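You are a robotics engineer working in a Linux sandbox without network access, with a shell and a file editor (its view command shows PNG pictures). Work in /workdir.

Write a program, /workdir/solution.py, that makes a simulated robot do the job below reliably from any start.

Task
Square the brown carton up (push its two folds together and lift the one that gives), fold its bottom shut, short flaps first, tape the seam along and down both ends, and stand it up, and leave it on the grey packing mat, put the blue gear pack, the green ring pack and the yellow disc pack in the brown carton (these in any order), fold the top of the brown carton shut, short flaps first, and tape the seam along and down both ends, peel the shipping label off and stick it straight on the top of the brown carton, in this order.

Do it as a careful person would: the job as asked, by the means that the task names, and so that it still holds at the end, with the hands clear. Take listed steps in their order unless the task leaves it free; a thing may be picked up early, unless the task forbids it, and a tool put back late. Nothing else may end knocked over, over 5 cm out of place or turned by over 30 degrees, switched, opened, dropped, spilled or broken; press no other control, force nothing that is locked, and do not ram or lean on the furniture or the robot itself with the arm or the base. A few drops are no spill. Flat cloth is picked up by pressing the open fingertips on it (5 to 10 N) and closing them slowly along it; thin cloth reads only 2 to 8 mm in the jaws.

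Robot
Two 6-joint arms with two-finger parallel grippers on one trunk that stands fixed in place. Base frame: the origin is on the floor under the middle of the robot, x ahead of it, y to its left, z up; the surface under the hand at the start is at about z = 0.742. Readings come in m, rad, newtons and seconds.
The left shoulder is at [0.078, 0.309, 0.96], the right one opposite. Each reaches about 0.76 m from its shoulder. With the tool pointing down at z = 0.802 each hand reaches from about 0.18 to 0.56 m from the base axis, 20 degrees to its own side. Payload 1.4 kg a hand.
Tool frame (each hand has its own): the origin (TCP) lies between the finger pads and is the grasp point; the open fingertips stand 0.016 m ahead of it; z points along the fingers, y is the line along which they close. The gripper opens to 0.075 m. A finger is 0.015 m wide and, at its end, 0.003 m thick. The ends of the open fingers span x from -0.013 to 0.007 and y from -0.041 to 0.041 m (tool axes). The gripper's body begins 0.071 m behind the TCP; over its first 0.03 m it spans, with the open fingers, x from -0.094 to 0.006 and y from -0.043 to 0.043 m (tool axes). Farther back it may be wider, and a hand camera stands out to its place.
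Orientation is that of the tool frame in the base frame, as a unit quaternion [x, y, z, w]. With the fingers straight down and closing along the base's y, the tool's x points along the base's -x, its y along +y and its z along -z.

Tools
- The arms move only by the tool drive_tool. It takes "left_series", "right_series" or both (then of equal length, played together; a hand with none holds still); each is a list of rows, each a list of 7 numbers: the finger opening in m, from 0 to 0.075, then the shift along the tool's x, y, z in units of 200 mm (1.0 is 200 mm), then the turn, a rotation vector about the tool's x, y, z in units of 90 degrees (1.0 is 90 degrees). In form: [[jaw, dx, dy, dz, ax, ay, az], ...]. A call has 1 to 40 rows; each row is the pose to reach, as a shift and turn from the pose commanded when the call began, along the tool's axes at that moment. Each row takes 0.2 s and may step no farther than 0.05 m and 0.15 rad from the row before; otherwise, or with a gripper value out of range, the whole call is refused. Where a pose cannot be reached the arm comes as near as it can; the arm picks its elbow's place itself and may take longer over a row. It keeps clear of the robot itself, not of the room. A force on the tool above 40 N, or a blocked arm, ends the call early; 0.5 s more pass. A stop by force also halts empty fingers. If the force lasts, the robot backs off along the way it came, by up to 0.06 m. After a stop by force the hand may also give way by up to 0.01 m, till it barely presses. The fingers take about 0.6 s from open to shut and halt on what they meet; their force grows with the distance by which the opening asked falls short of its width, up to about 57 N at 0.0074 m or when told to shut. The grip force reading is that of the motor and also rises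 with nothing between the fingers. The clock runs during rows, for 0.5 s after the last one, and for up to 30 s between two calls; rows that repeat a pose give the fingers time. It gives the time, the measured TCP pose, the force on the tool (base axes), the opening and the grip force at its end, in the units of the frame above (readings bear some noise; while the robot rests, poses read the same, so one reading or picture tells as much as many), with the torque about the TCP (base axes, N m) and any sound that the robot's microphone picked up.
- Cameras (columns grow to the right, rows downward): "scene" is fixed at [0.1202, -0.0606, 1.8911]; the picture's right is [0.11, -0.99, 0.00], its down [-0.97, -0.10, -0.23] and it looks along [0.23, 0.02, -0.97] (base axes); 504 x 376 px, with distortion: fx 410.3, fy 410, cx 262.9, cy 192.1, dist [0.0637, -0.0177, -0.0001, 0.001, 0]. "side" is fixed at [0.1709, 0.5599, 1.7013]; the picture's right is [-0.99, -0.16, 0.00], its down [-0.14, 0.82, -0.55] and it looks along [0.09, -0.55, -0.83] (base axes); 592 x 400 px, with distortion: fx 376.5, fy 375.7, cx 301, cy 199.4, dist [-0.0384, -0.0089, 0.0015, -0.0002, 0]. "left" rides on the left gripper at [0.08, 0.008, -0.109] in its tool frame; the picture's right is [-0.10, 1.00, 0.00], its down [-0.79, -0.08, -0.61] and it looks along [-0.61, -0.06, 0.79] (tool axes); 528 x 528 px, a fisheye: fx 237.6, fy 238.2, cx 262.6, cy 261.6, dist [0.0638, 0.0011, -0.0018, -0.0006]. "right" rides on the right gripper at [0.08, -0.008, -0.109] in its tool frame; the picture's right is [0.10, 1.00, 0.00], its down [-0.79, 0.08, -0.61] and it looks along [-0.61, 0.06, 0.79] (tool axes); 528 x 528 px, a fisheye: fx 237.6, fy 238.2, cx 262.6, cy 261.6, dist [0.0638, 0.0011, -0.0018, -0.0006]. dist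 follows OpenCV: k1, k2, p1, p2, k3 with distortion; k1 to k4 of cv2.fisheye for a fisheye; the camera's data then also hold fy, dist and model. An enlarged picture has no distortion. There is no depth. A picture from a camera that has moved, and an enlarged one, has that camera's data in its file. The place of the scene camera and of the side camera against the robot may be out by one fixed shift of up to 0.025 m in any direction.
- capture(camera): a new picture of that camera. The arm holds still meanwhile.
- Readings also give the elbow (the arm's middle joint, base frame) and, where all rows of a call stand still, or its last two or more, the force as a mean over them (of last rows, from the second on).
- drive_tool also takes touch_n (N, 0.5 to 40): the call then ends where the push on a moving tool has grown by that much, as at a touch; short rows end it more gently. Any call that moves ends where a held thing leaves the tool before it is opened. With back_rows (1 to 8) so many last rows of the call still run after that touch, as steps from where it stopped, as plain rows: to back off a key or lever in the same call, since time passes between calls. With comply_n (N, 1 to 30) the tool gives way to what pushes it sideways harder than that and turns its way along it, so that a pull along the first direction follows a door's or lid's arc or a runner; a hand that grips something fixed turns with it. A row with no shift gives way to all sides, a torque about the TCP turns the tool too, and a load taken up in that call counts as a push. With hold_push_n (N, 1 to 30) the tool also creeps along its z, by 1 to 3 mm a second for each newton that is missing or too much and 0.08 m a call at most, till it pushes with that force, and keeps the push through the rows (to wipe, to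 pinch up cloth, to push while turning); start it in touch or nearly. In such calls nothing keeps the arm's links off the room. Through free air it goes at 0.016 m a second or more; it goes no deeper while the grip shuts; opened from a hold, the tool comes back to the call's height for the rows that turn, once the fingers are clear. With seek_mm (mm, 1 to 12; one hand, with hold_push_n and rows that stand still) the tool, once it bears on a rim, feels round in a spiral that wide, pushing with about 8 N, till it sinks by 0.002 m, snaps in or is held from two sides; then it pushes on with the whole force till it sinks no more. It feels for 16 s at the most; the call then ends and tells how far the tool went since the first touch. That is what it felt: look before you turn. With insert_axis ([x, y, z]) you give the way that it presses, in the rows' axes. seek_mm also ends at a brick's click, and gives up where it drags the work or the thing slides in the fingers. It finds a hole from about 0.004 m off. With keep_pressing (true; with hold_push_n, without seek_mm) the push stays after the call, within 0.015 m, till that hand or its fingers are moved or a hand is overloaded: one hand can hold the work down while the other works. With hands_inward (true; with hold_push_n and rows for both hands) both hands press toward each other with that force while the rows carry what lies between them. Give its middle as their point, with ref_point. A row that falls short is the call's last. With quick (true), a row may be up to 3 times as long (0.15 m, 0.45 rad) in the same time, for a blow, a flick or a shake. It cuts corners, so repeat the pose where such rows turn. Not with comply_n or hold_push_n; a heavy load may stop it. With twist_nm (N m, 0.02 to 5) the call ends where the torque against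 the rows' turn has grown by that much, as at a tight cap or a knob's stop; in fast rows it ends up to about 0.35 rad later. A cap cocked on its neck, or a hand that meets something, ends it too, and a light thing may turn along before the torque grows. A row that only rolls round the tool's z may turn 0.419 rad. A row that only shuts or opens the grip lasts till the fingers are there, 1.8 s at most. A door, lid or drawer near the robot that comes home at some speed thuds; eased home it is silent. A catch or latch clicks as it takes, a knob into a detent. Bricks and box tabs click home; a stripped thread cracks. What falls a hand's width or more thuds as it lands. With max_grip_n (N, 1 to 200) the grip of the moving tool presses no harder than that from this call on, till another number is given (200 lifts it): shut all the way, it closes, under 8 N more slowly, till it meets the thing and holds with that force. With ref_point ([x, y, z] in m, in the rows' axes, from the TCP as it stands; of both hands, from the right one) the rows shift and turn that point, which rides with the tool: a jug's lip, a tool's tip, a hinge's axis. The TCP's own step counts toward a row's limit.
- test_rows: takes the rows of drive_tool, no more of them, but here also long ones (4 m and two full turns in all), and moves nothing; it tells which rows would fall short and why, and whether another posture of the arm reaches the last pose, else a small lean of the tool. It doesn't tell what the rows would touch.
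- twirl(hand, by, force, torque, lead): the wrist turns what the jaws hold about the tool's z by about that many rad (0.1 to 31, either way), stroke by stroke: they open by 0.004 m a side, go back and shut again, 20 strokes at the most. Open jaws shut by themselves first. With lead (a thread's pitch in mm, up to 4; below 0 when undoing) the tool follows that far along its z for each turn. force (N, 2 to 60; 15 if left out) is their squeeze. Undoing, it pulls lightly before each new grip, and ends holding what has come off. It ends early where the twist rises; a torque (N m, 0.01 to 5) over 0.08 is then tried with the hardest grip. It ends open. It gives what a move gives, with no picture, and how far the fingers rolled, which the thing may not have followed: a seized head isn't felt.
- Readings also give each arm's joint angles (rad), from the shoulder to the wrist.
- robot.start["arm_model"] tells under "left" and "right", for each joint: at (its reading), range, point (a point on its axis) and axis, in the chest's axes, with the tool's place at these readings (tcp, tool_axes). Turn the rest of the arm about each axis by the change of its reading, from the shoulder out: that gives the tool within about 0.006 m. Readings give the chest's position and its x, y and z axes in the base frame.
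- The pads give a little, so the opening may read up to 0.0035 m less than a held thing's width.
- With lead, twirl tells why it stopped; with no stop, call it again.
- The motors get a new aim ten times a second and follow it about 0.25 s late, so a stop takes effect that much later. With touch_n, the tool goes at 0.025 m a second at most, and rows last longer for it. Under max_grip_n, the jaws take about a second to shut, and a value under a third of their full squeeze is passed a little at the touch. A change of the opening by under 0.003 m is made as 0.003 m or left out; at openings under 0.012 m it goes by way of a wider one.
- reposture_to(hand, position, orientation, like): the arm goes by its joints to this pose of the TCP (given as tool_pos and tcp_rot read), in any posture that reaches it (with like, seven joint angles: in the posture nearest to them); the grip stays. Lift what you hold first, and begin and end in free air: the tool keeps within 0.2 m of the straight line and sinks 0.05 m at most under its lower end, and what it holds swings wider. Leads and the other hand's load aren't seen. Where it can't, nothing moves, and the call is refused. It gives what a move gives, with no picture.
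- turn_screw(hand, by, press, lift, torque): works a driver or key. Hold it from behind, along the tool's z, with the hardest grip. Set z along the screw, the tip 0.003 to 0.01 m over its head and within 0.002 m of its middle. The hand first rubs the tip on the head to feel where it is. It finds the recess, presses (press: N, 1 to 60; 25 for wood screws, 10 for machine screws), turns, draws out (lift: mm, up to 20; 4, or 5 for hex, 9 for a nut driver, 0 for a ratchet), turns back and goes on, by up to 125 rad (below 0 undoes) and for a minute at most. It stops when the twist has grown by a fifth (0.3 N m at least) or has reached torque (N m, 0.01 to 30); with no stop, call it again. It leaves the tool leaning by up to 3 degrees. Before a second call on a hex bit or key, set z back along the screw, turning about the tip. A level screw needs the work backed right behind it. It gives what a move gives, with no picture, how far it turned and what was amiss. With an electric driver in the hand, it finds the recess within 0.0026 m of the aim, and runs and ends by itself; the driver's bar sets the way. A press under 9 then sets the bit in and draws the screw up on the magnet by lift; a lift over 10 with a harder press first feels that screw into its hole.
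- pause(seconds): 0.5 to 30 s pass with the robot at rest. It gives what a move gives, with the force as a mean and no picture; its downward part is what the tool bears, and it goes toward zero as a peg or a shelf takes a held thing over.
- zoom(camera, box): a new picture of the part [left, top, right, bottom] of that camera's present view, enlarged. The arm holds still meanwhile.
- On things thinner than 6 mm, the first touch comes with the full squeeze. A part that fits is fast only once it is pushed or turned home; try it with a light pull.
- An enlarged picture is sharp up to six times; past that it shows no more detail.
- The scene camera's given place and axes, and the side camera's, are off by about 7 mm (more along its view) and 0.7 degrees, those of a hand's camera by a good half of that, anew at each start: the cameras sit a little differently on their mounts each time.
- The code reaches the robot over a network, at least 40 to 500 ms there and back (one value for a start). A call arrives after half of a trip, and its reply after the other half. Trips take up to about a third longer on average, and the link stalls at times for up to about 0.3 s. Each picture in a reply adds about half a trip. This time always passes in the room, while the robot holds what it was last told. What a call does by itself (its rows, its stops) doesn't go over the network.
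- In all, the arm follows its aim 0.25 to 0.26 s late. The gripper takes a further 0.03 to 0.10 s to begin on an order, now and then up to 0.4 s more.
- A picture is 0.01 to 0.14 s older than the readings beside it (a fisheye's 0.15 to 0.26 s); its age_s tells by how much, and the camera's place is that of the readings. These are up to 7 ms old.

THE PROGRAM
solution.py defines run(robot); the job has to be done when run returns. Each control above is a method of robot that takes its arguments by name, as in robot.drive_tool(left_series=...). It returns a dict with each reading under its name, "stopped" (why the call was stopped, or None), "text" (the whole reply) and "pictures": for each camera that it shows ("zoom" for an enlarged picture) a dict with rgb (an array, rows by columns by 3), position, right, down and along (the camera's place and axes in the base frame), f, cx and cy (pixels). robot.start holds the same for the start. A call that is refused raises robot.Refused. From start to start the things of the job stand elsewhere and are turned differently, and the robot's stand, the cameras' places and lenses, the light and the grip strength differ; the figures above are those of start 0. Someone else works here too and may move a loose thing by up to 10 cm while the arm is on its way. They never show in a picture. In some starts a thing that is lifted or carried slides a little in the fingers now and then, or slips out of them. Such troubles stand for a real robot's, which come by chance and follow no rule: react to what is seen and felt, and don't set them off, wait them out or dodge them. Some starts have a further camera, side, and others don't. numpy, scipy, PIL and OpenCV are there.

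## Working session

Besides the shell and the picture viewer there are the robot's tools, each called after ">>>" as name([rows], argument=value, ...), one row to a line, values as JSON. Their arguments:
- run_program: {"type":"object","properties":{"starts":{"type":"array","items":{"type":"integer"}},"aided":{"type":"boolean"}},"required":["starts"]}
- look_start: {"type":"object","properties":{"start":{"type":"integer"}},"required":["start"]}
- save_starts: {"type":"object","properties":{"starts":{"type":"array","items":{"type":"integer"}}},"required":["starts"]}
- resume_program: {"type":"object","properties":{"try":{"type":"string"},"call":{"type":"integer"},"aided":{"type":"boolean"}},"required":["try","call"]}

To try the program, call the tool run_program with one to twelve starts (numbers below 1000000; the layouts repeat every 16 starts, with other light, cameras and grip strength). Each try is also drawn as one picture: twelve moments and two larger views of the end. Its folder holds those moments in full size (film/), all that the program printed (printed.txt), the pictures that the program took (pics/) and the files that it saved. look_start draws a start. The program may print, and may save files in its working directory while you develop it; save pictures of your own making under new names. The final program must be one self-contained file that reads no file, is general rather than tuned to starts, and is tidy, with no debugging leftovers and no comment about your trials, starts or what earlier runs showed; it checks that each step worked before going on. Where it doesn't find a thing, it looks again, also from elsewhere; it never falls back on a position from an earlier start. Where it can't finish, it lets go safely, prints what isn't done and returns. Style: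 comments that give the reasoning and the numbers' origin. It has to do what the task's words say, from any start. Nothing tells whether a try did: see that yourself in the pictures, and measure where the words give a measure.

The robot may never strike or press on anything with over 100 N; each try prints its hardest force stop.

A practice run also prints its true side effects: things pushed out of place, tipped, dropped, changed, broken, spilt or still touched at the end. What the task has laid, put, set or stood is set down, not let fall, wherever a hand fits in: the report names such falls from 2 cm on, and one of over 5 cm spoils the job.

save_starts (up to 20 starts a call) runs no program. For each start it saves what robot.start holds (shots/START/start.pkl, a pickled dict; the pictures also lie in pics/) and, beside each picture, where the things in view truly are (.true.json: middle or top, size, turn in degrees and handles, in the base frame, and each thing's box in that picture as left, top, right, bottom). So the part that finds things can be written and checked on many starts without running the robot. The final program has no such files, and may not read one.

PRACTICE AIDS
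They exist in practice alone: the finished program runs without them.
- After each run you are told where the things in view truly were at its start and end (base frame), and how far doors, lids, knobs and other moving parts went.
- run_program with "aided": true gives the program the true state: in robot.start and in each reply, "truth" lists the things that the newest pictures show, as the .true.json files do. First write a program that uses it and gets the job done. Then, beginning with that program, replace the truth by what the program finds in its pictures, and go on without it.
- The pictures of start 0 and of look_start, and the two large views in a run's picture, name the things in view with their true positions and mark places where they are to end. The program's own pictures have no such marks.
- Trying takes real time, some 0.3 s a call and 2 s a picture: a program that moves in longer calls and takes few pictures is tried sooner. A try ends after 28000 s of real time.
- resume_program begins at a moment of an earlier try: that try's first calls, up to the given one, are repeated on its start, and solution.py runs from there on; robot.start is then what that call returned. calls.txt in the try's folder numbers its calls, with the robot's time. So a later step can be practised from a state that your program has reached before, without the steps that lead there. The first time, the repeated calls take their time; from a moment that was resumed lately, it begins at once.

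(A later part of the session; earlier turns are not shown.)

```bash
cd /workdir; cat prog/p7_tape.py
```

```text
# ---------------------------------------------------------------------------------------------------------
# The tape gun. It is drawn from right to left, with the right hand pointing forward and its camera on the side
# of the roll. The wrist can't take the gun that way as it lies at first, so it is turned on the table before.
# ---------------------------------------------------------------------------------------------------------
HANDLE_WIDTH, HANDLE_DIAGONAL, HANDLE_OPENING, ROLLER_RADIUS = 0.022, 0.038, 0.06, 0.012
EDGE_SLOPES = -21.6, -7     # of the handle, when its end and the roll or the roller bear the gun
WORKING_GRIP = holding(vec(-0.045, HANDLE[1], -0.018), attitude(0, 10, 180))        # in the gun's frame


def can_take_gun(rig, gun):
    grip = gun.pose @ WORKING_GRIP
    free = rig.freedom(rig.right, np.array([grip, poised(grip)]), HANDLE_OPENING, but=["gun"], beside=FAR_AWAY)
    return free.min() > 0.4 and not rolled(gun)


def height_for(gun, R):
    """The heights at which the gun, with these axes, just touches the table."""
    return TABLE_Z - (R @ carry(inverse(gun.pose), gun.corners()).T)[..., 2, :].min(-1)


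def rolled(gun):
    """By how much the gun lies turned about its handle: 0, or 90 or 180 either way."""
    return 90 * round(math.atan2(*gun.pose[2, 1:3]) / (math.pi / 2))


def see_gun(rig, gun):
    """After a fall it may lie right, on its back, or on either edge."""
    if gun.share > 0 and not rolled(gun):
        return see(rig, gun, [rig.right], 0.015, 8)
    states = [gun, *(copy.copy(gun) for _ in range(3))]
    for state, R in zip(states, turn(Y, (0, 0, *EDGE_SLOPES)) @ turn(X, (0, 180, -90, 90))):
        state.rest = pose(Z * (height_for(state, R) - gun.rest_z), R)
        state.pose = flat_pose(*place(state.pose)[:2], heading(state.pose[:3, 0]), gun.rest_z) @ state.rest
    gun.share = 0
    see(rig, gun, [rig.right], 0.01, 6, others=states[1:], lost=True)


def carry_gun(rig, gun, options, tips=False):
    """Takes the gun by its handle from above, and sets it down elsewhere. Each of the options has a function that
    makes goals, tells the good ones and names a further tool pose that has to be free, and ranges of values for it.
    If reach is short, the hand leans across the handle, which then turns to lie flat in the jaws."""
    arm, level = rig.right, pose(HANDLE * Y, turn(X, -rolled(gun)))

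    def plan(option):
        most_lean, (make_goals, ranges) = option

        def make(along, depth, tilt, lean, way_round, *values):
            grips = level @ holding(np.c_[along, 0 * along, depth], attitude(0, tilt, 180 * (way_round > 0)))
            snug = pose(HANDLE, turn(X, lean)) @ pose(-HANDLE)
            goals, good, further = make_goals(grips, *values)
            way = np.stack([gun.pose @ snug @ grips, goals @ grips, further], 1)
            return only(good, np.concatenate([way, poised(way)], 1)), goals, snug

        grip = [(-0.11, -0.06, -0.045), (-0.019, -0.018, -0.004), (-60, 20, 60), (-most_lean, 0, most_lean), (-1, -0.2, 1)]
        return rig.plan(arm, "move the gun", make, grip + ranges,
                        {0: {"touched": gun.boxes()[:8:2]}, **dict.fromkeys(range(1, 6), {})},
                        gap=HANDLE_OPENING, but=["gun"], beside=FAR_AWAY, tip=0)

    way, goal, snug = first_of(plan, list(itertools.product((0, 40), options)))
    pick_up(rig, arm, gun, way[0], HANDLE_OPENING, (HANDLE_WIDTH, HANDLE_DIAGONAL), snug=snug)
    arm.source = goal, HANDLE_OPENING, 0, tips
    rig.travel(arm, hovering(goal, 0.04) @ inverse(arm.load))
    set_down(rig, arm, *arm.source)


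def room_for_gun(rig, gun, goals, margin):
    """Whether it lies clear of the rest there, with its roll well on the table."""
    free = [box_gaps(carry_spheres(goals, gun.spheres), box).min(1) for box in rig.obstacles(["gun", "table"])]
    return (np.min(free, 0) > margin) & (carry(goals, ROLL)[:, 0] > rig.mat[0, 3] - 0.15)


def right_gun(rig, gun):
    """Rolls it about its handle, from its back onto an edge, or from an edge toward its right side. The hand can't lie
    flat on the table, so the gun tips the rest of that way by itself, as it does from 65 degrees down."""
    on_edge = rolled(gun) % 180

    def make_goals(grips, x, y, yaw, side, roll, raised):
        side = np.sign(rolled(gun)) if on_edge else np.where(side > 0, 1, -1)
        slopes = 0 if on_edge else np.where(side < 0, *EDGE_SLOPES)
        R = turn(Z, yaw) @ turn(Y, slopes + raised) @ turn(X, side * roll)
        goals = pose(np.c_[x, y, height_for(gun, R)], R)
        return goals, room_for_gun(rig, gun, goals, 0.05), goals @ grips @ pose(-0.04 * Z)

    ranges = [(0.32, 0.52), (-0.68, -0.45), (-180, 180), (-1, 1), (25, 30, 52) if on_edge else (80, 90, 102), (-3, 0, 25)]
    carry_gun(rig, gun, [(make_goals, ranges)], tips=True)


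def move_gun(rig, gun, home, to_home):
    """Carries the gun home, or to a stand near its home at which the working grip can be taken. One that has
    fallen far off or askew goes there bit by bit."""
    if rolled(gun):
        return right_gun(rig, gun)
    start = heading(gun.pose[:3, 0])

    def option(near, share):
        final = near == share == 1

        def make_goals(grips, x, y, yaw):
            ends = place(gun.pose)[:2] * (1 - near) + near * place(home)[:2] + np.c_[x, y]
            goals = flat_pose(*ends.T, start + share * wrap(heading(home[:3, 0]) + yaw - start), gun.rest_z)
            off_mat = carry(goals, ROLL)[:, 1] < rig.mat[1, 3] - MAT_HALF[1] - 0.06
            good = room_for_gun(rig, gun, goals, 0.03) & (off_mat | (not final)) | (final and to_home)
            return goals, good, goals @ (WORKING_GRIP if final and not to_home else grips)

        if final and to_home:
            return make_goals, [(-0.012, 0, 0.012), (-0.012, 0, 0.012), (-8, 0, 8)]
        return make_goals, [(-0.17, np.clip(0.37 - home[0, 3], -0.13, -0.02), 0.02), (-0.04, 0.02, 0.06), (15, 40, 80)]

    carry_gun(rig, gun, [option(*shares) for shares in ((1, 1), (1, 0.6), (1, 0.3), (0.5, 0.5), (0.5, 0.1))])


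class Taping:
    """The plan to lay one strip: up the right wall, along the seam and down the left wall. Places are those of the
    roller's axis, along the carton and up from its top. The gun's pitch is 0 with its handle level and ahead of
    the roller; the normals are the angles of the taped surface, from 0 at the right wall to 180 at the left one."""
    TAIL = 0.056

    def __init__(self, rig, carton, light):
        self.rig, self.carton, self.arm, self.light = rig, carton, rig.right, light
        self.top = carton.pose @ pose(Z * (LONG_CREASE + THICK / 2))
        self.lead = np.zeros(3)     # by how much the aim leads the roller
        self.holding = False        # whether the left hand holds the flaps shut
        wall, on = LENGTH / 2 + THICK + ROLLER_RADIUS, ROLLER_RADIUS
        # Stretches of rows: along, up, the shares of the three pitches (first wall, top, last wall), normal, push.
        # The tape takes from 4 N on. The soft arm would shoot off a corner with that, so these are passed lightly.
        self.stretches = {
            "near": [(wall + 0.02, -self.TAIL, 1, 0, 0, 0, 0)],
            "wall": [(wall, up, 1, 0, 0, 0, 5.5) for up in (-self.TAIL, -0.04, -0.022, -0.009)],
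            "corner": [(wall, -0.007, 1, 0, 0, 0, 0.5), (wall - 0.003, on, 0.9, 0.1, 0, 45, 0),
                       (0.102, on + 0.002, 0.8, 0.2, 0, 90, 0)],
            "first": [(a, on, 1 - u, u, 0, 90, 7.5) for a, u in ((0.1, 0.2), (0.085, 0.4), (0.065, 0.65), (0.045, 0.85))],
            "seam": [(a, on, 0, 1, 0, 90, 7) for a in np.linspace(0.02, -0.08, 5)] + [(-0.1, on, 0, 1, 0, 90, 5.5)],
            "off": [(-0.106, on, 0, 1, 0, 90, 0.5), (-wall - 0.016, on, 0, 0.8, 0.2, 90, 0),
                    (-wall - 0.016, 0, 0, 0.3, 0.7, 135, 0), (-wall - 0.012, -0.011, 0, 0, 1, 180, 0)],
            "far": [(-wall, up, 0, 0, 1, 180, 5) for up in np.linspace(-0.011, -self.TAIL, 4)],
            "lift": [(-wall, -self.TAIL, 0, 0, 1, 180, 0), (-wall - 0.006, -self.TAIL - 0.006, 0, 0, 1, 180, 0)],
            # The roll keeps the blade from reaching the tape here. Drawn out by 0.095 m, the tape parts at the tail.
            "part": [(-wall - out, up - self.TAIL, 0, u, 1 - u, 180, 0) for out, up, u in (
                (0.04, 0, 0.2), (0.07, 0.015, 0.6), (0.09, 0.035, 1), (0.1, 0.06, 1), (0.1, 0.09, 1))]}
        # The flatter the gun stands at the last wall, the better; steeper, it leaves the left arm more room.
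        options = list(itertools.product((0.3, 0.05), (-4, 2, 6, 10, 14), [True])) + [(0.05, -4, False)] * (not light)
        self.keys, self.pitches, self.hold, self.far_hold = first_of(self.plan, options)

    def tools(self, rows, pitches):
        rows = np.array(rows, float)
        R = turn(Y, pitches @ rows[:, 2:5].T) @ turn(X, 90)
        return self.top @ holding(np.c_[rows[:, 0], 0 * rows[:, 0], rows[:, 1]], R, ROLLER) @ inverse(self.arm.load)

    def plan(self, option):
        """The gun's way, and the left hand's two holds beside it."""
        (enough, far, held), rig, shut = option, self.rig, self.carton.posed(front=90, back=90).boxes()
        rows = [self.stretches[name][-1] for name in ("near", "corner", "first", "seam", "off", "far", "part")]
        front, back = self.carton.angle("front"), self.carton.angle("back")
        over_edges = axes(self.top) @ (0, FLAP / 2 * (sind(front) - sind(back)), FLAP * cosd(min(front, back, 45)) + 0.02)

        def make_draw(*pitches):
            return self.tools(rows, np.transpose(pitches)), np.transpose(pitches)

        def make_hold(along, azimuth, tilt):
            # The open fingers press a long flap each, near the left end.
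            R = attitude(azimuth, tilt)
            way = self.top @ holding(np.outer(along, X), R, leading(R, -Z) * (1, 0, 1))
            return np.stack([shifted(way, over_edges), way], 1), leading(R, -Z) * (1, 0, 1)

        def make_far_hold(along, across, azimuth, tilt, roll):
            # The hand reaches over the right one and presses on the top, so that the carton stands the roller.
            R = attitude(azimuth, tilt, roll)
            way = self.top @ holding(np.c_[along, across, 0 * along], R, leading(R, -Z))
            return np.stack([hovering(way, 0.03), way], 1), leading(R, -Z)

        keys, pitches = rig.plan(self.arm, "draw the tape", make_draw, [(88, 100, 108), (50, 62, 75), far + vec(-4, 0, 3)],
                                 dict.fromkeys(range(7), {}), enough, but=["carton"], beside=FAR_AWAY, touched=shut)
        beside = self.arm.spheres(self.arm.joints(keys)[0])
        # The robot keeps the links apart by their commands, and that of the pressing left arm lies lower.
        beside[4:, HAND_SPHERES:ARM_SPHERES, 2] += 0.02 if self.light else 0.012
        far_hold = held and rig.plan(
            rig.left, "hold the carton", make_far_hold, [(-0.1, -0.04), (-0.066, 0.066), (-40, 50), (30, 75), (-70, 70)],
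            {0: {}, 1: {}}, enough, gap=0, but=["carton"], beside=np.vstack(beside[4:6]), touched=shut[:4])
        hold = rig.plan(rig.left, "hold the flaps", make_hold, [(-0.09, -0.06, -0.04), (-20, 0, 35), (20, 35, 56)],
                        {0: {"gap": OPEN}, 1: {"gap": 0.022, "beside": np.vstack(beside[:3])}}, enough,
                        but=["carton"], beside=beside[0], touched=shut)
        return keys, pitches, hold, far_hold

    def reach(self, row, tolerance=None, harder=0):
        """Draws the roller to a row, if need be again till it is within the tolerance. The arm is so soft that its
        push on the surface can be set outright, while along that the lag has to be worked off. Tells how far the
        surface has given way."""
        rig, arm, T = self.rig, self.arm, self.tools([row], self.pitches)[0]
        arm.point = carry(arm.load, ROLLER)
        normal = axes(self.top) @ turn(Y, -row[5]) @ X
        along = np.eye(3) - np.outer(normal, normal) * (row[6] > 0)
        ways, pushes = {}, {arm: -(row[6] + harder) * normal}
        if self.holding:        # the left hand takes up most of the push on the wall
            ways[rig.left] = rig.left.aim
            pushes[rig.left] = rig.left.bearable(np.clip(-0.75 * pushes[arm] @ self.top[:3, 0], 2, 4.5) * self.top[:3, 0] - 14 * Z)
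        for _ in range(4 if tolerance else 1):
            rig.move({**ways, arm: shifted(T, along @ self.lead)}, pushes, step=0.008, least=2, rest=1)
            miss = carry(T, arm.point) - arm.where()
            self.lead = np.clip(along @ (self.lead + 0.6 * miss), -0.03, 0.03)
            taped(rig, self, '%.1f' % (row[6] + harder), T)  #dev
            if row[5] == 90 and row[6] > 0 and miss @ normal > 0.018:
                raise Mishap("the roller has missed the carton")
            if norm(along @ miss) < (tolerance or 0):
                break
        if norm(along @ miss) > 0.045 and not rig.hears("snap"):
            raise Mishap("the gun is caught")
        return miss @ normal

    def roll(self, name, tolerance=0.012):
        """Goes through a stretch. Tape that takes is heard coming off the roll; if it isn't, the roller goes over
        the stretch again, harder. Tells whether it took."""
        rows = self.stretches[name]
        for harder in (0, 2):
            self.rig.heard = []
            for row in rows:
                given = self.reach(row, tolerance * (row is rows[-1] or row is rows[0] and harder > 0), harder)
            if name == "wall" and given > 0.006:        # the carton has slid
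                self.top = self.top @ pose(-X * (given - 0.003))
            if rows[-1][6] < 4 or self.rig.hears("rip"):
                return True
            note('   no rip', name)  #dev
        return False

    def hold_shut(self):
        """The open left fingers land outside the edges of the long flaps and close in as these go down, since near
        their edges they take less force. The soft arm would slide off one of them, so its lag across the seam is
        worked off on the way. It leans toward the roller, which spares its wrist."""
        rig, arm, (way, self.rig.left.point) = self.rig, self.rig.left, self.hold
        front, back = self.carton.angle("front"), self.carton.angle("back")
        rest, across, lead = min((front + back) / 2, 90), self.top[:3, 1], 0
        rig.travel(arm, way[0], OPEN)
        check_carton(rig, arm, self.carton)
        for jaw, angle in ((OPEN, rest - 6), (OPEN, 55), (0.056, 66), (0.04, 78), (0.028, 90)):
            height = (WIDTH - jaw) / 2 / math.tan(math.radians(max(angle, rest - 6)))
            T = shifted(way[1], height * Z + across * FLAP / 2 * (sind(front) - sind(back)) * min((90 - angle) / 50, 1))
            # A flap's force grows from where it rests to where it has been folded before; both take up to 13 N.
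            arm.jaw, force = jaw, 13 * (np.clip((angle / rest - 1) / 0.85, 0, 1) if angle < 90 else 1)
            for _ in range(4):
                rig.move({arm: shifted(T, lead * across)}, {arm: arm.bearable(force * (0.17 * self.top[:3, 0] - Z))},
                         step=0.008, least=2, rest=1)
                miss = carry(T, arm.point) - arm.where()
                lead, force = lead + 0.7 * miss @ across, force + 1.5 * (miss[2] < -0.004)
                held(rig, self, angle, miss, lead)  #dev
                if abs(miss @ across) < 0.003 and miss[2] > -0.004 or abs(miss @ across) > 0.018:
                    break
            if abs(miss @ across) > 0.009:
                raise Mishap("the fingers slide off the flaps")
        self.carton.form = self.carton.posed(front=49, back=49).form    # as they would spring back
        if miss[2] < -0.006:
            raise Mishap("the flaps don't go down")
        self.holding = True

    def begin(self):
        rig, carton, (left, right), (hold, _) = self.rig, self.carton, self.rig.arms, self.hold
        rig.travel(right, self.keys[0])
        self.hold_shut()
        watch(rig, left, level=1)  #dev
        see_held(rig, right)
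        self.roll("near", 0.004)
        if not self.roll("wall"):
            raise Mishap("the tape doesn't take")
        self.roll("corner", 0.004)
        self.roll("first")
        rig.move({left: [hold[1], hovering(hold[1], 0.015), hovering(hold[1], 0.02) @ pose(-0.03 * Z)]},
                 {left: np.zeros((3, 3))}, least=2)
        carton.form, self.holding = carton.posed(front=90, back=90).form, False
        rig.park(left)

    def finish(self):
        rig, left = self.rig, self.rig.left
        self.roll("seam", 0.007)
        self.roll("off", 0.005)
        see_held(rig, self.arm)
        if self.far_hold:
            hold, left.point = self.far_hold
            rig.travel(left, hold[0], 0)
            rig.move({left: hold[1]}, step=0.01)
            rig.move({left: hold[1]}, {left: left.bearable(-(11 if self.light else 5) * Z)}, least=3, rest=1)
        self.roll("far", 0.008)

    def part(self):
        rig, left = self.rig, self.rig.left
        self.roll("lift")
        if self.far_hold:
            rig.move({left: self.far_hold[0][::-1]}, {left: np.zeros((2, 3))}, least=2)
            rig.park(left)
        for row in self.stretches["part"]:
            self.reach(row)
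            if rig.hears("snap"):
                break


def tape_lies(rig, carton):
    """Whether the strip shows all along the seam and on both end walls. It is 0.048 m wide, and more orange than the
    card beside it."""
    top, across = carton.pose @ pose(Z * (LONG_CREASE + THICK / 2)), np.arange(-0.064, 0.065, 0.004)
    for arm in rig.arms:
        outward = MIRROR[arm.name] * X
        track = np.vstack([np.outer((0.1, 0.07, 0.04, 0.01), outward),
                           outward * (LENGTH / 2 + THICK) - np.outer((0.012, 0.022, 0.032), Z)])
        points = carry(top, track[:, None] + np.outer(across, Y))
        view = look_from(rig, arm, np.vstack(points), (0.2, 0.3), (30, 55), facing=axes(top) @ outward)
        tints = view.tint(view.sample(view.log, view.project(points))).sum(-1)
        contrast = np.median(tints[:, np.abs(across) < 0.014], 1) - np.median(tints[:, np.abs(across) > 0.038], 1)
        strip_seen(rig, carton, view, contrast, unit(place(view.frame) - points[5, 16]) @ axes(top))  #dev
        if contrast[:4].min() < 0.2 or np.median(contrast[4:]) < 0.045:
            return False
    return True
```

```bash
cd /workdir; cat prog/p9_job.py; sed -n '/^def pick_up/,/^def see_held/p' prog/p4_things.py
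```

```text
# ---------------------------------------------------------------------------------------------------------
# The job
# ---------------------------------------------------------------------------------------------------------
# A fit or a search that finds nothing to work with fails with one of the latter two.
TROUBLES = Mishap, ValueError, IndexError


def back_off(rig):
    """After a mishap: ends both hands' pushes at once, takes note of a load that has slipped out, and draws clear."""
    for arm in rig.arms:
        if not arm.in_step:
            rig.regain_step(arm)
    with contextlib.suppress(Mishap):
        rig.move({arm: arm.pose for arm in rig.arms}, dict.fromkeys(rig.arms, 0 * Z), least=2, rest=3)
    for arm in rig.arms:
        if arm.held and arm.gap < 0.01:
            thing, arm.held, fell = arm.held, None, arm.pose @ arm.load
            thing.pose, thing.share = flat_pose(*place(fell)[:2], heading(fell[:3, 0]), thing.rest_z), 0
            rig.things.append(thing)
        with contextlib.suppress(Mishap):
            if not arm.held and arm.gap > 0.001:
                rig.set_jaw(arm, np.clip(arm.gap, 0.025, OPEN))
            if np.delete(arm.body(), np.s_[HAND_SPHERES:ARM_SPHERES], 0)[:, 2].min() < 1:
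                away = hovering(arm.aim @ pose(-0.02 * Z * (not arm.held)), 0.02)
                way = [T for T in (away, hovering(away, 0.04)) if arm.joints(T)[1] > 0.05]
                # Where the hand can't go straight up, the shoulder alone lifts it.
                rig.move({arm: way or arm.tool(arm.joints(arm.aim)[0] + (0, -0.12, 0, 0, 0, 0))}, step=0.012)
    for arm in rig.arms:
        if not arm.held:
            with contextlib.suppress(Mishap):
                rig.park(arm)


class Job:
    """Each step looks, and tells that its goal is reached or else acts once."""

    def __init__(self, robot):
        self.rig = Rig(robot)
        self.carton, self.gun, self.feeder = Carton(), new_gun(), new_feeder()
        self.packs = [new_pack(colour) for colour in ("green", "blue", "yellow")]
        self.packed = {}        # the poses of the packs that are in the carton, in the frame of its foot
        self.views, self.flat_place, self.gun_home, self.gun_stand = [], None, None, None
        self.labelling = None
        self.doubt = None       # about the carton, since it was last seen
        self.fussy = False      # about the carton's place: so it is after a mishap, till the carton has been moved
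        self.count = 0          # of the steps that are done
        self.landings = []      # how far over the flat carton's ledge the pinning fingertip has come down
        self.tries = 0          # of an act that the present step doesn't repeat without end

    def steps(self):
        """What is to be done, how, and in how many rounds at most."""
        def closing(end):
            return [(f"fold the {flap} {end} flap", functools.partial(self.fold, flap), 9)
                    for flap in ("left", "right", "back", "front")] + [(f"tape the {end}", self.tape, 16)]

        return [("find the things", self.survey, 6), ("make room", self.make_room, 8),
                ("slide the flat carton into reach", self.slide, 9), ("square the carton up", self.square, 14),
                ("stand it on its top", self.stand, 5), *closing("bottom"),
                ("lay the gun aside", self.lay_gun_aside, 6), ("stand the carton up", self.turn_over, 9),
                *((f"put the {pack.name} in", functools.partial(self.stow, pack), 16) for pack in self.packs),
                *closing("top"), ("stick the label on", self.label, 7), ("leave the carton on the mat", self.leave, 2),
                ("put the gun back", self.return_gun, 10)]

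    def look(self):
        if self.doubt is not None:
            see_carton(self.rig, self.carton, **self.doubt)
        self.doubt = None
        for pack, at in self.packed.items():
            pack.pose = self.carton.foot @ at

    def room(self, space, ample, hand=False):
        """The gap between a box and the feeder with its label (and the `hand` that peels it), as far as it matters."""
        part, local = self.feeder.edges[:2]
        spheres = np.c_[place(self.feeder.local[part]) + local, 0 * part]
        if hand:
            spheres = np.vstack([spheres, np.c_[LABEL_PLACE - np.outer(np.arange(6) * 0.03, Y), np.full(6, 0.018)]])
        return min(box_gaps(carry_spheres(self.feeder.pose, spheres), space).min(), ample)

    def goal(self, posture):
        """Where the carton is to stand: on the mat, where both hands reach it and the leaflet, the gun and the label leave
        room. Bottom up it may stand partly beside the mat."""
        x, y, _ = place(self.rig.mat)
        if posture == "bottom up":
            x, y = max(0.44, x - 0.14), min(-0.165, y + 0.14)
        else:
            x, y = np.clip(0.44, x - 0.075, x + 0.075), np.clip(-0.165, y - 0.09, y + 0.09)
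        return max(flat_pose(x, y - np.arange(9) * 0.01, -85.5, MAT_Z), key=lambda foot: 0.15 * foot[1, 3] + self.room(
            (foot, vec(LENGTH / 2 + THICK, WIDTH / 2 + THICK, 0.18)), 0.025, posture == "upright"))

    def squaring_room(self, foot):
        """When the flat carton is squared up, its left wall leans out by 45 degrees."""
        wall = foot @ pose(-X * (WIDTH + LENGTH) / 2, turn(Y, -45))
        return self.room((wall @ pose((0.05, 0, WIDTH / 2)), vec(0.05, LONG_CREASE + FLAP, WIDTH / 2)), 0.009)

    def flat_goal(self):
        """The pose for squaring up that leaves the label most room, of those at which both hands have enough. Near the
        robot it is turned further, which keeps the left wrist off the crossbar."""
        x, y, _ = place(self.rig.mat)
        x, y = np.clip(0.49, x - 0.06, x + 0.072), np.clip(-0.12, y + 0.06, y + 0.09)
        yaw = np.interp(x, (0.46, 0.485), (-115, -108))
        changes = np.array(list(itertools.product((0, -0.012), -0.012 * np.arange(7), (0, 5))))
        feet = flat_pose(*(changes + (x, y, yaw)).T, MAT_Z) @ pose(X * WIDTH / 2)
        feet = shifted(feet, -np.outer(np.maximum(toward_leaflet(self.rig, self.carton, feet), 0), X))
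        merits = [self.squaring_room(foot) - 0.15 * norm(change * (1, 1, 0.003)) for foot, change in zip(feet, changes)]

        def tried(option):
            (foot, enough), carton = option, self.carton.posed(shear=2)
            carton.lay(*place(foot)[:2], heading(foot[:3, 0]), False)
            plan_squaring(self.rig, carton, enough)
            return foot

        return first_of(tried, [*((foot, 0.45) for foot in feet[np.argsort(merits)[::-1]]), (feet[0], 0.1)])

    def off(self, goal, shift, yaw):
        return (np.abs(place(goal) - place(self.carton.foot))[:2] > shift).any() or abs(
            wrap(self.carton.yaw - heading(goal[:3, 0]))) > yaw

    def overhang(self):
        """How far the carton's walls stand out over the mat's edge."""
        return (np.abs(carry(inverse(self.rig.mat), self.carton.corners()[:32])) - MAT_HALF)[:, :2].max()

    def survey(self):
        rig, things = self.rig, [self.carton, self.gun, self.feeder, *self.packs]
        if not self.views:
            self.views = get_bearings(rig)
        missing = [thing for thing in things if thing.share < 0.42 and find_anywhere(thing, self.views, rig.mat) < 0.42]
        note('   found', *(t.name + ' %.2f' % t.share for t in things))  #dev
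        if missing:
            for arm in rig.arms:
                around = carry(rig.mat, MAT_POINTS[::4] - 0.25 * MIRROR[arm.name] * Y)
                self.views.append(look_from(rig, arm, around, (0.3, 0.55), avoid=self.views))
            return False
        face_flat_right(self.carton, nearest_views(self.views, place(self.carton.pose), 6))
        report(rig, self.carton, [], (self.carton.pose, 0))  #dev
        rig.things = things
        rig.boxes.pop("unseen", None)
        see(rig, self.gun, [rig.right], 0.015, 8)      # from afar, the turns of these two are uncertain
        see_feeder(rig, self.feeder)
        self.views, self.gun_home = [], self.gun.pose
        return True

    def see_pack(self, pack):
        first_of(lambda arm: see(self.rig, pack, [arm], 0.015, 8), self.rig.arms[::1 if pack.pose[1, 3] > 0.13 else -1])

    def make_room(self):
        """Moves a pack that the standing carton would come too near to, for its own sake or for the hand's."""
        rig, ends = self.rig, [self.goal(posture) for posture in ("bottom up", "upright")]
        space = blend(*ends, 0.5), vec(LENGTH / 2 + 0.005, WIDTH / 2 + 0.005 + norm(place(ends[0]) - place(ends[1])) / 2, 0.18)
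        for pack in self.packs:
            gap = box_gaps(carry_spheres(pack.pose, pack.spheres), space).min()
            rig.boxes["carton's space"] = space
            hindered = gap < 0.025 or gap < 0.06 and upright_grips(rig, pack, alike(pack, np.arange(4) / 4)).max() < 0.5
            spots, handy = free_spots(rig, pack) if hindered else (None, None)
            del rig.boxes["carton's space"]
            if hindered:
                self.see_pack(pack)
                return bring_pack(rig, pack, handy if len(handy) else spots)
        return True

    def slide(self):
        self.look()
        goal = self.flat_place = self.flat_goal() if self.flat_place is None else self.flat_place
        roomy = self.squaring_room(self.carton.foot) > self.squaring_room(goal) - 0.009
        if self.tries == 2 or roomy and not self.off(goal, *((0.008, 3) if self.fussy else ((0.015, 0.02), 6))):
            self.tries = 0
            return True
        self.tries += not self.off(goal, (0.015, 0.02), 6)      # a slide comes out within some 6 mm
        self.doubt = dict(shift=0.02, yaw=8, shear=0.5)
        slide_flat(self.rig, self.carton, goal)

    def square(self):
        self.look()
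        shear = self.carton.angle("shear")
        if shear > 75:
            return True
        if shear < 15 and (self.fussy or self.landings) and not self.slide():
            return False
        self.doubt = dict(shear=10, others=[self.carton.sheared(angle) for angle in (shear, 30, 55)])
        higher = np.clip(-0.0015 * np.sign(self.landings).sum(), -0.003, 0.003)
        self.landings.append(square_up(self.rig, self.carton, higher, higher > 0))

    def stand(self):
        self.look()
        if self.carton.standing:
            return True
        self.doubt = dict(shift=0.015, others=[copy.copy(self.carton)])
        stand_up(self.rig, self.carton, self.goal("bottom up"))

    def in_place(self):
        """Draws the carton back by a long flap if the work has shifted it, unless tape holds that flap down."""
        self.look()
        carton, upright = self.carton, self.carton.form[5] > 45
        goal = self.goal("upright" if upright else "bottom up")
        astray = self.off(goal, *((0.01, 3) if self.fussy else (0.025, 8))) or upright and self.overhang() > 0.015
        if astray and carton.angle("front") < 60:
            self.doubt, self.fussy = dict(shift=0.015), False
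            drag_carton(self.rig, carton, goal, sum(pack.mass for pack in self.packed))
        return self.doubt is None

    def fold(self, flap):
        self.look()
        # The packs keep a short flap from going down as far as in the empty carton.
        if self.carton.angle(flap) > (36 if flap in ("front", "back") else 72 if self.packed else 85):
            return True
        if self.in_place():
            self.doubt = dict(shift=0.015, yaw=6, scan=[flap])
            if flap in ("front", "back"):
                fold_long_flap(self.rig, self.carton, flap)
            elif flap == "left" and not self.packed and abs(self.carton.angle("shear") - 90) > 2.5 and not self.tries:
                self.tries = 1
                true_up(self.rig, self.carton)
            else:
                self.tries = 0
                fold_short_flap(self.rig, self.carton, flap, not self.packed)

    def tape(self):
        rig, gun = self.rig, self.gun
        self.look()
        if self.tries and (tape_lies(rig, self.carton) or self.tries == 3 and self.carton.angle("front") > 75):
            return True
        for flap in ("back", "front"):      # the fingers that hold the flaps shut have to land outside their edges
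            if self.carton.angle(flap) < 33:
                return self.fold(flap)
        if not self.in_place():
            return False
        rig.park(rig.left)
        see_gun(rig, gun)
        if not can_take_gun(rig, gun):
            return move_gun(rig, gun, self.gun_home, False)
        self.gun_stand = gun.pose if self.gun_stand is None else self.gun_stand
        pick_up(rig, rig.right, gun, gun.pose @ WORKING_GRIP, HANDLE_OPENING, HANDLE_WIDTH)
        rig.right.source = self.gun_stand, HANDLE_OPENING
        taping = Taping(rig, self.carton, not self.packed)
        self.doubt = dict(shift=0.015, yaw=6, scan=["front", "back"])
        taping.begin()
        taping.finish()
        self.tries += 1
        taping.part()

    def lay_gun_aside(self):
        """The gun has been put back by now. If it slipped on the way, it may lie where the carton is to swing."""
        rig, gun = self.rig, self.gun
        if gun.share == 0:
            see_gun(rig, gun)
        if box_gaps(carry_spheres(gun.pose, gun.spheres), (self.carton.foot, vec(0.17, 0.2, 0.2))).min() > 0:
            return True
        move_gun(rig, gun, self.gun_home, False)

    def return_gun(self):
        see_gun(self.rig, self.gun)
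        miss = twist_between(self.gun.pose, self.gun_home)
        if norm(miss[:2]) < 0.02 and norm(miss[3:]) < math.radians(12):
            return True
        move_gun(self.rig, self.gun, self.gun_home, True)

    def turn_over(self):
        self.look()
        carton = self.carton
        if carton.standing and carton.form[5] > 45:
            return True
        self.doubt = dict(shift=0.015, yaw=6, others=carton.tumbled())
        if carton.pose[0, 2] < -0.6:        # its open end faces the robot
            stand_up(self.rig, carton, self.goal("upright"))
        else:
            roll_over(self.rig, carton, self.goal("bottom up"))

    def fetch(self, pack):
        """Brings a pack to where the right hand can take it upright. If there's no room, the nearest other one gives way."""
        spots = free_spots(self.rig, pack)[1]
        if not len(spots):
            pack = min((other for other in self.packs if other is not pack and other not in self.packed),
                       key=lambda other: norm(place(other.pose) - ARM_BASE["right"]))
            self.see_pack(pack)
            spots = free_spots(self.rig, pack)[0]
            spots = spots[norm(place(spots) - place(pack.pose)) > 0.12]
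        bring_pack(self.rig, pack, spots)

    def stow(self, pack):
        rig, carton, (first, second, _) = self.rig, self.carton, self.packs
        if not self.in_place():
            return False
        if pack.share == 0 and inside(carton, pack) is not None:    # it has slipped out over the carton
            look_inside(rig, carton, pack)
            if pack.share < 0.3:
                self.see_pack(pack)
        at = inside(carton, pack)
        if at is not None:
            self.packed[pack] = inverse(carton.foot) @ pack.pose
            if pack is not first or abs(at[1]) > WIDTH / 2 - pack.halves[0, 1] - 0.007:
                return True
            del self.packed[pack]
            push_aside(rig, carton, pack, np.sign(at[1]))
        else:
            self.see_pack(pack)
            likes = alike(pack, np.arange(4) / 4)
            free = upright_grips(rig, pack, likes)
            if free.max() < 0.4:
                return self.fetch(pack)
            rig.park(rig.left)
            take_pack(rig, rig.right, pack, likes[free.argmax()], pack_grip(pack))
            across = 0.008 if pack is first else -0.008 * np.sign(inside(carton, first)[1])
            lower_pack(rig, carton, across, FLOOR + 2 * second.halves[0, 2] * (pack not in (first, second)))
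        look_inside(rig, carton, pack)

    def label(self):
        """A label that is neither on the carton nor in the feeder still clings to the finger, and is laid again."""
        rig, labelling = self.rig, self.labelling
        self.look()
        if labelling and not labelling.pinched and labelling.lies_on_carton():
            return True
        if not labelling or not labelling.pinched and labelling.is_in_feeder():
            self.feeder.screens = self.carton.boxes()
            see_feeder(rig, self.feeder)
            labelling = self.labelling = first_of(lambda option: Labelling(rig, self.feeder, self.carton, *option),
                                                  list(itertools.product((0.6, 0.1), rig.arms)))
            labelling.peel()
            mark(self, 'peeled')  #dev
        self.doubt = {}
        labelling.stick()
        labelling.smooth()

    def leave(self):
        self.look()
        return self.overhang() < 0.04

    def empty_hands(self):
        for arm in self.rig.arms:
            if arm.held:
                put_back(self.rig, arm)

    def achieve(self, what, step, rounds):
        for _ in range(rounds):
            try:
                self.empty_hands()
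                if step():
                    return True
            except TROUBLES as trouble:
                print(f"Trouble with the step '{what}': {trouble}.")
                if not isinstance(trouble, Mishap): print('END', __import__('traceback').format_exc()[-500:])  #dev
                self.fussy = True
                back_off(self.rig)
        return False

    def work(self):
        steps = self.steps()
        while self.count < len(steps) and self.achieve(*steps[self.count]):
            self.count, self.tries, self.fussy = self.count + 1, 0, False
            mark(self, steps[self.count - 1][0])  #dev
            if self.count == STOP[0]: return  #dev
        undone = [what for what, _, _ in steps[self.count:]]
        if not self.achieve("draw the hands clear", lambda: [self.rig.park(arm) for arm in self.rig.arms], 3):
            undone.append("draw the hands clear")
        print("Not done: " + "; ".join(undone) if undone else "The job is done.")


def run(robot):
    Job(robot).work()
def pick_up(rig, arm, thing, grip, opening, widths, squeeze=200, snug=np.eye(4)):
    """Takes a thing at the tool pose `grip`, where it has one of the `widths` or one between them, and lifts it a
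    little. `snug` is the turn that the shutting jaws give it, in its own frame."""
    arm.point = TIP
    rig.travel(arm, poised(grip), opening)
    grip = confirm(rig, arm, thing) @ grip
    rig.settle(arm, blend(grip, poised(grip), 0.55), 0.002)
    rig.settle(arm, grip, 0.002, step=0.012)
    rig.set_jaw(arm, 0, max_grip_n=squeeze)
    if not np.min(widths) - 0.006 < arm.gap < np.max(widths) + 0.006:
        rig.set_jaw(arm, opening)
        rig.move({arm: poised(grip)})
        raise Mishap(f"the {thing.name} wasn't caught")
    rig.things.remove(thing)
    arm.held, arm.load, arm.source = thing, inverse(arm.pose) @ thing.pose @ snug, (thing.pose, opening)
    rig.move({arm: blend(grip, poised(grip), 0.7)}, step=0.012, rest=1)
    see_held(rig, arm)


def see_held(rig, arm):
```

```bash
cd /workdir; grep -n -i -B12 -A3 "wasn't caught" runs/113_start124/log.txt | cut -c1-220 | head -90; cat tmp/q6.py
```

```text
109-    check 287 0.87 0.87 [-0 -1 1]
110-  saw 297 carton 0.84 [441 -164 870] yaw -84.7 [88 50 90 54 91 0 1 1 -1] moved [1 1 1] [0.1 0.2 0.8]
111-      err [1.0 -1.5 2.2] 0.1 bbf=53 fbf=51 lbf=92 rbf=92 btf=1 ftf=0 ltf=0 rtf=1 bw=92 lw=88 rw=88
112-   fits [0.30 0.28 0.23 0.32]
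113-   fits [0.25 0.26 0.53 0.60]
114-   fits [0.27 0.41 0.50 0.37]
115-Trouble with the step 'tape the bottom': the gun is not to be seen.
116-   fits [0.22 0.25 0.43 0.34]
117-   fits [0.31 0.22 0.28 0.24]
118-   fits [0.27 0.30 0.53 0.63]
119-  saw 336 gun 0.63 [566 -513 788] yaw 136.9 [] moved [98 -206 19] [55.3 -72.1 14.4]
120-  saw 338 gun 0.84 [565 -514 790] yaw 136.8 [] moved [-1 -0 1] [0.3 0.1 -0.2]
121:Trouble with the step 'tape the bottom': the gun wasn't caught.
122-   fits [0.41 0.37 0.27 0.20]
123-   fits [0.56 0.43 0.43 0.32]
124-   fits [0.59 0.26 0.26 0.79]
125-  saw 367 gun 0.79 [563 -518 789] yaw 135.3 [] moved [-2 -4 20] [75.9 -50.1 -17.9]
126-   plan r move the gun 0.17 [-45 -17 -45 0 1 0 -1 -152 271 35 -114] 0:T3#75=3
127-  saw 369 gun 0.70 [567 -518 790] yaw 135.6 [] moved [4 -0 1] [0.2 -0.3 0.2]
128:Trouble with the step 'tape the bottom': the gun wasn't caught.
129-   fits [0.39 0.37 0.78 0.43]
130-  saw 387 gun 0.78 [563 -516 790] yaw 133.2 [] moved [-3 2 21] [74.2 -52.1 -18.5]
131-  saw 389 gun 0.82 [561 -520 790] yaw 133.0 [] moved [-3 -4 0] [0.4 -0.0 -0.4]
132:Trouble with the step 'tape the bottom': the gun wasn't caught.
133-   fits [0.26 0.29 0.87 0.53]
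134-  saw 406 gun 0.87 [559 -520 789] yaw 129.5 [] moved [-2 0 20] [71.4 -55.7 -19.6]
135-  saw 408 gun 0.91 [558 -520 790] yaw 129.0 [] moved [-1 -1 1] [0.1 -0.1 -0.6]
136:Trouble with the step 'tape the bottom': the gun wasn't caught.
137-   fits [0.38 0.41 0.91 0.39]
138-  saw 426 gun 0.91 [555 -521 790] yaw 127.0 [] moved [-2 -1 21] [67.8 -59.5 -18.3]
139-   plan r move the gun 0.28 [-46 -12 -45 0 1 0 -0 -139 1 45 -1] 0:T3#75=6 3:reach
140-  saw 428 gun 0.87 [556 -523 792] yaw 125.4 [] moved [0 -2 2] [-0.2 -0.1 -1.6]
141:Trouble with the step 'tape the bottom': the gun wasn't caught.
142-END troubles
143-END real 1167 cpu 98
exec(open('/workdir/cal/replay.py').read())
ims=[]
for f in sys.argv[1:]:
    d=undump('/workdir/runs/%s.pkl'%f); v=unpack_view(d['views'][-1]); g=d['thing']
    if g.name!='gun': print(f,g.name); continue
    P=np.vstack([carry(F,h*np.array(list(itertools.product((-1,1),repeat=3)))) for F,h in g.boxes()])
    print(f,'rolled',rolled(g),'slope %.0f'%math.degrees(math.asin(g.pose[2,0])),'roll %.0f'%math.degrees(math.atan2(*g.pose[2,1:3])),fmt(place(g.pose)),d['truth']['red tape gun'])
    ims.append(crop(v,carry(g.pose,vec(-.02,0,0)),.3,[(P,(255,0,0))],px=400))
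sheet(ims,4)
```

```bash
cd /workdir; awk '$1>=338 && $1<=350' runs/113_start124/calls.txt | cut -c1-260; awk '$1>=369 && $1<=376' runs/113_start124/calls.txt | cut -c1-260; python3 tmp/q6.py 113_start124/look_{338,369,389,408}; ls runs/113_start124/pics | tr '\n' ' ' | tail -c 600; sed -n '/^def new_gun/,/^def /p' prog/p4_things.py
```

```text
338 641.7 s capture
339 642.8 s drive_tool
340 643.8 s drive_tool
341 644.9 s drive_tool
342 645.8 s drive_tool
343 647.4 s drive_tool
344 649.0 s drive_tool
345 650.6 s drive_tool
346 652.0 s drive_tool
347 653.6 s drive_tool
348 654.9 s drive_tool
349 656.3 s drive_tool
350 658.3 s drive_tool
369 716.2 s capture
370 717.3 s drive_tool
371 718.6 s drive_tool
372 719.7 s drive_tool
373 720.7 s drive_tool
374 721.8 s drive_tool
375 723.4 s drive_tool
376 725.0 s drive_tool
113_start124/look_338 rolled -90 slope 21 roll -91 [565 -514 790] {'name': 'red tape gun', 'centre': [0.565, -0.511, 0.79], 'size': [0.307, 0.125, 0.058], 'yaw': 137.0, 'tilt': 93, 'foot_top_z': [0.676, 0.905], 'handles': [[0.633, -0.575, 0.773]]}
113_start124/look_369 rolled -90 slope 21 roll -91 [567 -518 790] {'name': 'red tape gun', 'centre': [0.564, -0.513, 0.79], 'size': [0.307, 0.125, 0.058], 'yaw': 136.0, 'tilt': 93, 'foot_top_z': [0.676, 0.905], 'handles': [[0.63, -0.578, 0.773]]}
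113_start124/look_389 rolled -90 slope 21 roll -91 [561 -520 790] {'name': 'red tape gun', 'centre': [0.56, -0.515, 0.79], 'size': [0.307, 0.125, 0.058], 'yaw': 133.0, 'tilt': 92, 'foot_top_z': [0.676, 0.905], 'handles': [[0.623, -0.584, 0.773]]}
113_start124/look_408 rolled -90 slope 22 roll -90 [558 -520 790] {'name': 'red tape gun', 'centre': [0.557, -0.518, 0.79], 'size': [0.307, 0.125, 0.058], 'yaw': 130.0, 'tilt': 91, 'foot_top_z': [0.676, 0.903], 'handles': [[0.617, -0.59, 0.772]]}
66_left.json 366_left.png 368_right.json 368_right.png 370_right.json 370_right.png 372_left.json 372_left.png 375_right.json 375_right.png 377_right.json 377_right.png 379_right.json 379_right.png 397_right.json 397_right.png 399_left.json 399_left.png 401_right.json 401_right.png 403_right.json 403_right.png 405_left.json 405_left.png 408_right.json 408_right.png 410_right.json 410_right.png 412_right.json 412_right.png 431_right.json 431_right.png 433_right.json 433_right.png 451_right.json 451_right.png 453_right.json 453_right.png 471_right.json 471_right.png 474_right.json 474_right.png def new_gun():
    roll = [("orange", pose(ROLL, turn(Z, angle)), vec(0.053, 0.0106, 0.024)) for angle in np.arange(8) * 22.5]
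    spheres = np.vstack([np.c_[ROLL + turn(Z, np.arange(6) * 60) @ X * 0.028, np.full(6, 0.029)],
                         beads(HANDLE - X * 0.055, HANDLE + X * 0.055, 5, 0.017),
                         *(beads(ROLLER + Z * z, vec(0.1, -0.025, z), 3, 0.015) for z in (-0.016, 0.016))])
    return Thing("gun", roll + [("red", pose(HANDLE), vec(0.064, 0.0095, 0.0155))], TABLE_Z + 0.029,
                 unseen=[(pose((0.12, -0.04, 0)), vec(0.033, 0.023, 0.029))], mass=0.38, spheres=spheres)


def new_feeder():
```

View /workdir/tmp/a.png

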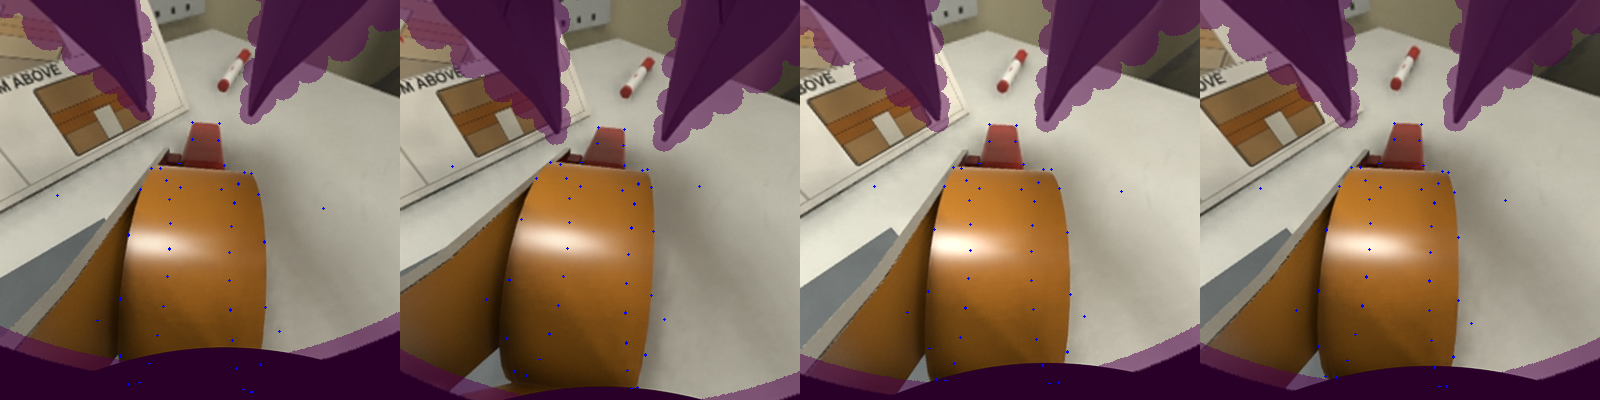

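```bash
cd /workdir; sed -n '/    def freedom/,/    def travel/p' prog/p2_drive.py; ls runs/113_start124/*.pkl | tr '\n' ' ' | sed 's#runs/113_start124/##g' | tail -c 700; echo; sed -n 1,60p cal/replay.py | cut -c1-170; cat mk2.sh
```

```text
    def freedom(self, arm, tools, gap=None, touched=(), but=(), beside=None, tip=0.02):
        """How well the arm can take each of a stack of tool poses: 1 is amply, under 0 not at all. Ample are
        0.2 rad from a joint's limit, 0.04 m from the other arm (which may be given as the spheres `beside`), 0.035 m
        from the crossbar, since the command leads the arm, and 0.02 m from the room, less toward the fingertips.
        Their last `tip` and the load may touch the table and the boxes `touched`."""
        q, room = arm.joints(tools)
        free, able = room / 0.2, room > 0
        spheres = arm.spheres(q[able], gap)
        behind = ((carry(tools[able], TIP)[:, None] - spheres[..., :3]) * tools[able][:, None, :3, 2]).sum(-1)
        behind[:, HAND_SPHERES:] = 1
        ample = np.clip(0.2 * behind, 0.005, 0.02)
        shares = [box_gaps(spheres, box) / ample for box in self.obstacles([*but, "table"])]
        behind[:, ARM_SPHERES:] = -1
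        shares += [np.where(behind < tip, 1, box_gaps(spheres, box) / ample)
                   for box in [*touched, self.boxes["table"]]]
        apart = sphere_gap(spheres, self.other(arm).body() if beside is None else beside)
        own = own_gap(spheres) / 0.015, box_gaps(spheres[:, :ARM_SPHERES], arm.crossbar()).min(1) / 0.035
        free[able] = np.min([free[able], np.min(shares, (0, 2)), (apart - 0.01) / 0.03, *own], 0)
        return np.minimum(free, 1)

    def plan(self, arm, what, make, ranges, checks, enough=0.1, **scene):
        """Searches for a good way to do something. `make` turns columns of values from the `ranges` (least, best,
        most; without a best one, all are as good) into a stack of ways, each a few tool poses, and further stacks.
        `checks` names the poses to check, with those arguments of `freedom` in which they differ from `scene`.
        Gives the best way and what belongs to it, if its freedom is `enough`."""
        low, best, high = np.transpose([r if len(r) == 3 else (r[0], np.mean(r), r[1]) for r in ranges])
        wished = np.array([len(r) == 3 for r in ranges])
        shares = self.rng.uniform(-1, 1, (600, len(best))) * np.linspace(0, 1, 600)[:, None] ** (0.4 * wished)

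        def merit():
            return np.where(free > 0, np.sqrt(np.abs(free)), 2 * free) - (shares ** 2 * wished).sum(1) / 8

        for spread in (0.3, 0.25, 0.2, 0.15, 0.1, 0.1, 0.05):
            values = best + shares * np.where(shares < 0, best - low, high - best)
            made = make(*values.T)
            ways = made[0][:, list(checks)]
            q, room = arm.joints(ways)
            steps = twist_between(ways[:, :-1], ways[:, 1:])
            jumps = np.abs(np.diff(q, axis=1)).max(-1) - 6 * norm(steps[..., :3]) - 1.5 * norm(steps[..., 3:])
            free = np.minimum(np.minimum(room.min(1), 0.5 - jumps.max(1, initial=0)) / 0.2, 1)
            # Reach is quick to check and bounds the merit, so only promising ways are checked against the room.
            checked = np.zeros(len(ways), bool)
            while checked.sum() < 240 and not checked[np.argsort(-merit())[:8]].all():
                some = np.argsort(np.where(checked, np.inf, -merit()))[:40]
                checked[some] = True
                for k, special in enumerate(checks.values()):
                    free[some] = np.minimum(free[some], self.freedom(arm, ways[some, k], **{**scene, **special}))
            top = np.argsort(np.where(checked, -merit(), np.inf))[:8]
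            if free[top[0]] > (0.9 if spread > 0.2 else 0.5) and merit()[top[0]] > 0.75 - (0.3 - spread) * 4:
                break
            more = shares[self.rng.choice(top, 200)] + self.rng.normal(0, spread, (200, len(best)))
            shares = np.vstack([shares[top], np.clip(more, -1, 1)])
        explain(self, arm, what, ways[top[0]], free[top[0]], values[top[0]], checks, scene)  #dev
        if free[top[0]] < enough:
            raise Mishap(f"the {arm.name} hand has no room to {what}")
        return [column[top[0]] for column in made]

    def park(self, arm, jaw=None):
        """Out to its own side, clear of the other arm's work."""
        s = MIRROR[arm.name]
        self.travel(arm, pose((0.27, -s * 0.47, 1.03), attitude(-s * 30, 15)), jaw)

    def travel(self, arm, goal, jaw=None, but=(), margin=0.02):
133.pkl check_160.pkl check_165.pkl check_193.pkl check_207.pkl check_252.pkl check_287.pkl check_52.pkl check_58.pkl check_70.pkl check_71.pkl check_94.pkl look_104.pkl look_126.pkl look_157.pkl look_190.pkl look_204.pkl look_218.pkl look_221.pkl look_223.pkl look_230.pkl look_240.pkl look_242.pkl look_249.pkl look_263.pkl look_27.pkl look_284.pkl look_29.pkl look_297.pkl look_31.pkl look_33.pkl look_336.pkl look_338.pkl look_36.pkl look_367.pkl look_369.pkl look_387.pkl look_389.pkl look_406.pkl look_408.pkl look_426.pkl look_428.pkl look_44.pkl look_67.pkl look_91.pkl state_104.pkl state_157.pkl state_190.pkl state_204.pkl state_218.pkl state_31.pkl state_50.pkl state_67.pkl state_91.pkl 
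exec(open('/workdir/lib2.py').read())
import sys,time
class Fake:
    class Refused(Exception): pass
    def __init__(s): s.start=dict(left_tool_pos=[.27,.45,.97],right_tool_pos=[.22,-.52,.97],**{h+k:v for h in('left','right') for k,v in(('_tcp_rot',[0,1,0,0]),('_finger_
    def set(s,e):
        h=e['h']; s.r=dict(s.r0,pictures={h:e['pic']}); s.r[h+'_tool_pos']=place(e['T']); s.r[h+'_tcp_rot']=Rotation.from_matrix(axes(e['T'])).as_quat(); s.r[h+'_finger_g
    def capture(s,camera): return s.r
def overlay(v,pts=(),sc=.6):
    o=np.ascontiguousarray(v.lens['rgb'][...,::-1]).copy(); o[v.shown==0]=o[v.shown==0]//2+np.uint8([60,0,60])
    for P,c in pts:
        for p in v.project(P): cv2.circle(o,(int(round(p[0])),int(round(p[1]))),1,c,-1)
    return cv2.resize(o,None,fx=sc,fy=sc,interpolation=cv2.INTER_AREA)
def sheet(ims,cols,f='/workdir/tmp/a.png'):
    ims=ims+[0*ims[0]]*(-len(ims)%cols); cv2.imwrite(f,np.vstack([np.hstack(ims[i:i+cols]) for i in range(0,len(ims),cols)]))
def load_run(f):
    d=pickle.load(open(f,'rb')); vs=[unpack_view(v) for v in d['views']]
    W=d['mat']@pose(-vec(*d['truth']['grey packing mat']['top']))   # truth -> model world
    return vs,d['truth'],W,d['mat']
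RUNS=sorted(glob.glob('/workdir/runs/06[01]_start*/views.pkl'))
def tpose(t,W,k='centre'): return W@pose(vec(*t[k]),turn(Z,t['yaw']))
def crop(v,c,size,pts=(),px=360):
    """pinhole-like enlargement round the point c"""
    d=unit(c-place(v.frame)); r=unit(np.cross(d,Z)+1e-6); dn=np.cross(d,r); g=(np.arange(px)/px-.5)*size
    P=c+g[None,:,None]*r+g[:,None,None]*dn; uv=v.project(P).astype(np.float32)
    o=cv2.remap(np.ascontiguousarray(v.lens['rgb'][...,::-1]),uv,None,cv2.INTER_CUBIC); m=v.sample(v.shown,uv)==0; o[m]=o[m]//2+np.uint8([40,0,40])
    e=place(v.frame); D=norm(c-e)
    for Q,col in pts:
        if len(Q)==0: continue
        w=Q-e; w=w*(D/(w@d))[:,None]
        for a,b in zip((w@r/size+.5)*px,(w@dn/size+.5)*px):
            if abs(a)<5000 and abs(b)<5000: cv2.circle(o,(int(round(a)),int(round(b))),1,col,-1)
    return o
def best_views(vs,c,n): return sorted([v for v in vs if v.sees(c[None])[0]],key=lambda v:norm(place(v.frame)-c))[:n]
def outl(t,v):
    F=t.frames(np.r_[np.zeros(6),t.form]); part,local,*_=t.outline(v,F); return np.einsum("nij,nj->ni",axes(F)[part],local)+place(F)[part]
#!/bin/bash
# mk2.sh [exp file]: builds solution.py from prog/ (with the dev part and the experiment if one is given)
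cd /workdir
if [ -z "$1" ]; then cat prog/p[0-9]_*.py | grep -v '#dev$' > solution.py; else cat prog/p[0-9]_*.py prog/pz_dev.py "$@" > solution.py; fi
python3 -m py_compile solution.py; date
python3 /workdir/chk.py
```

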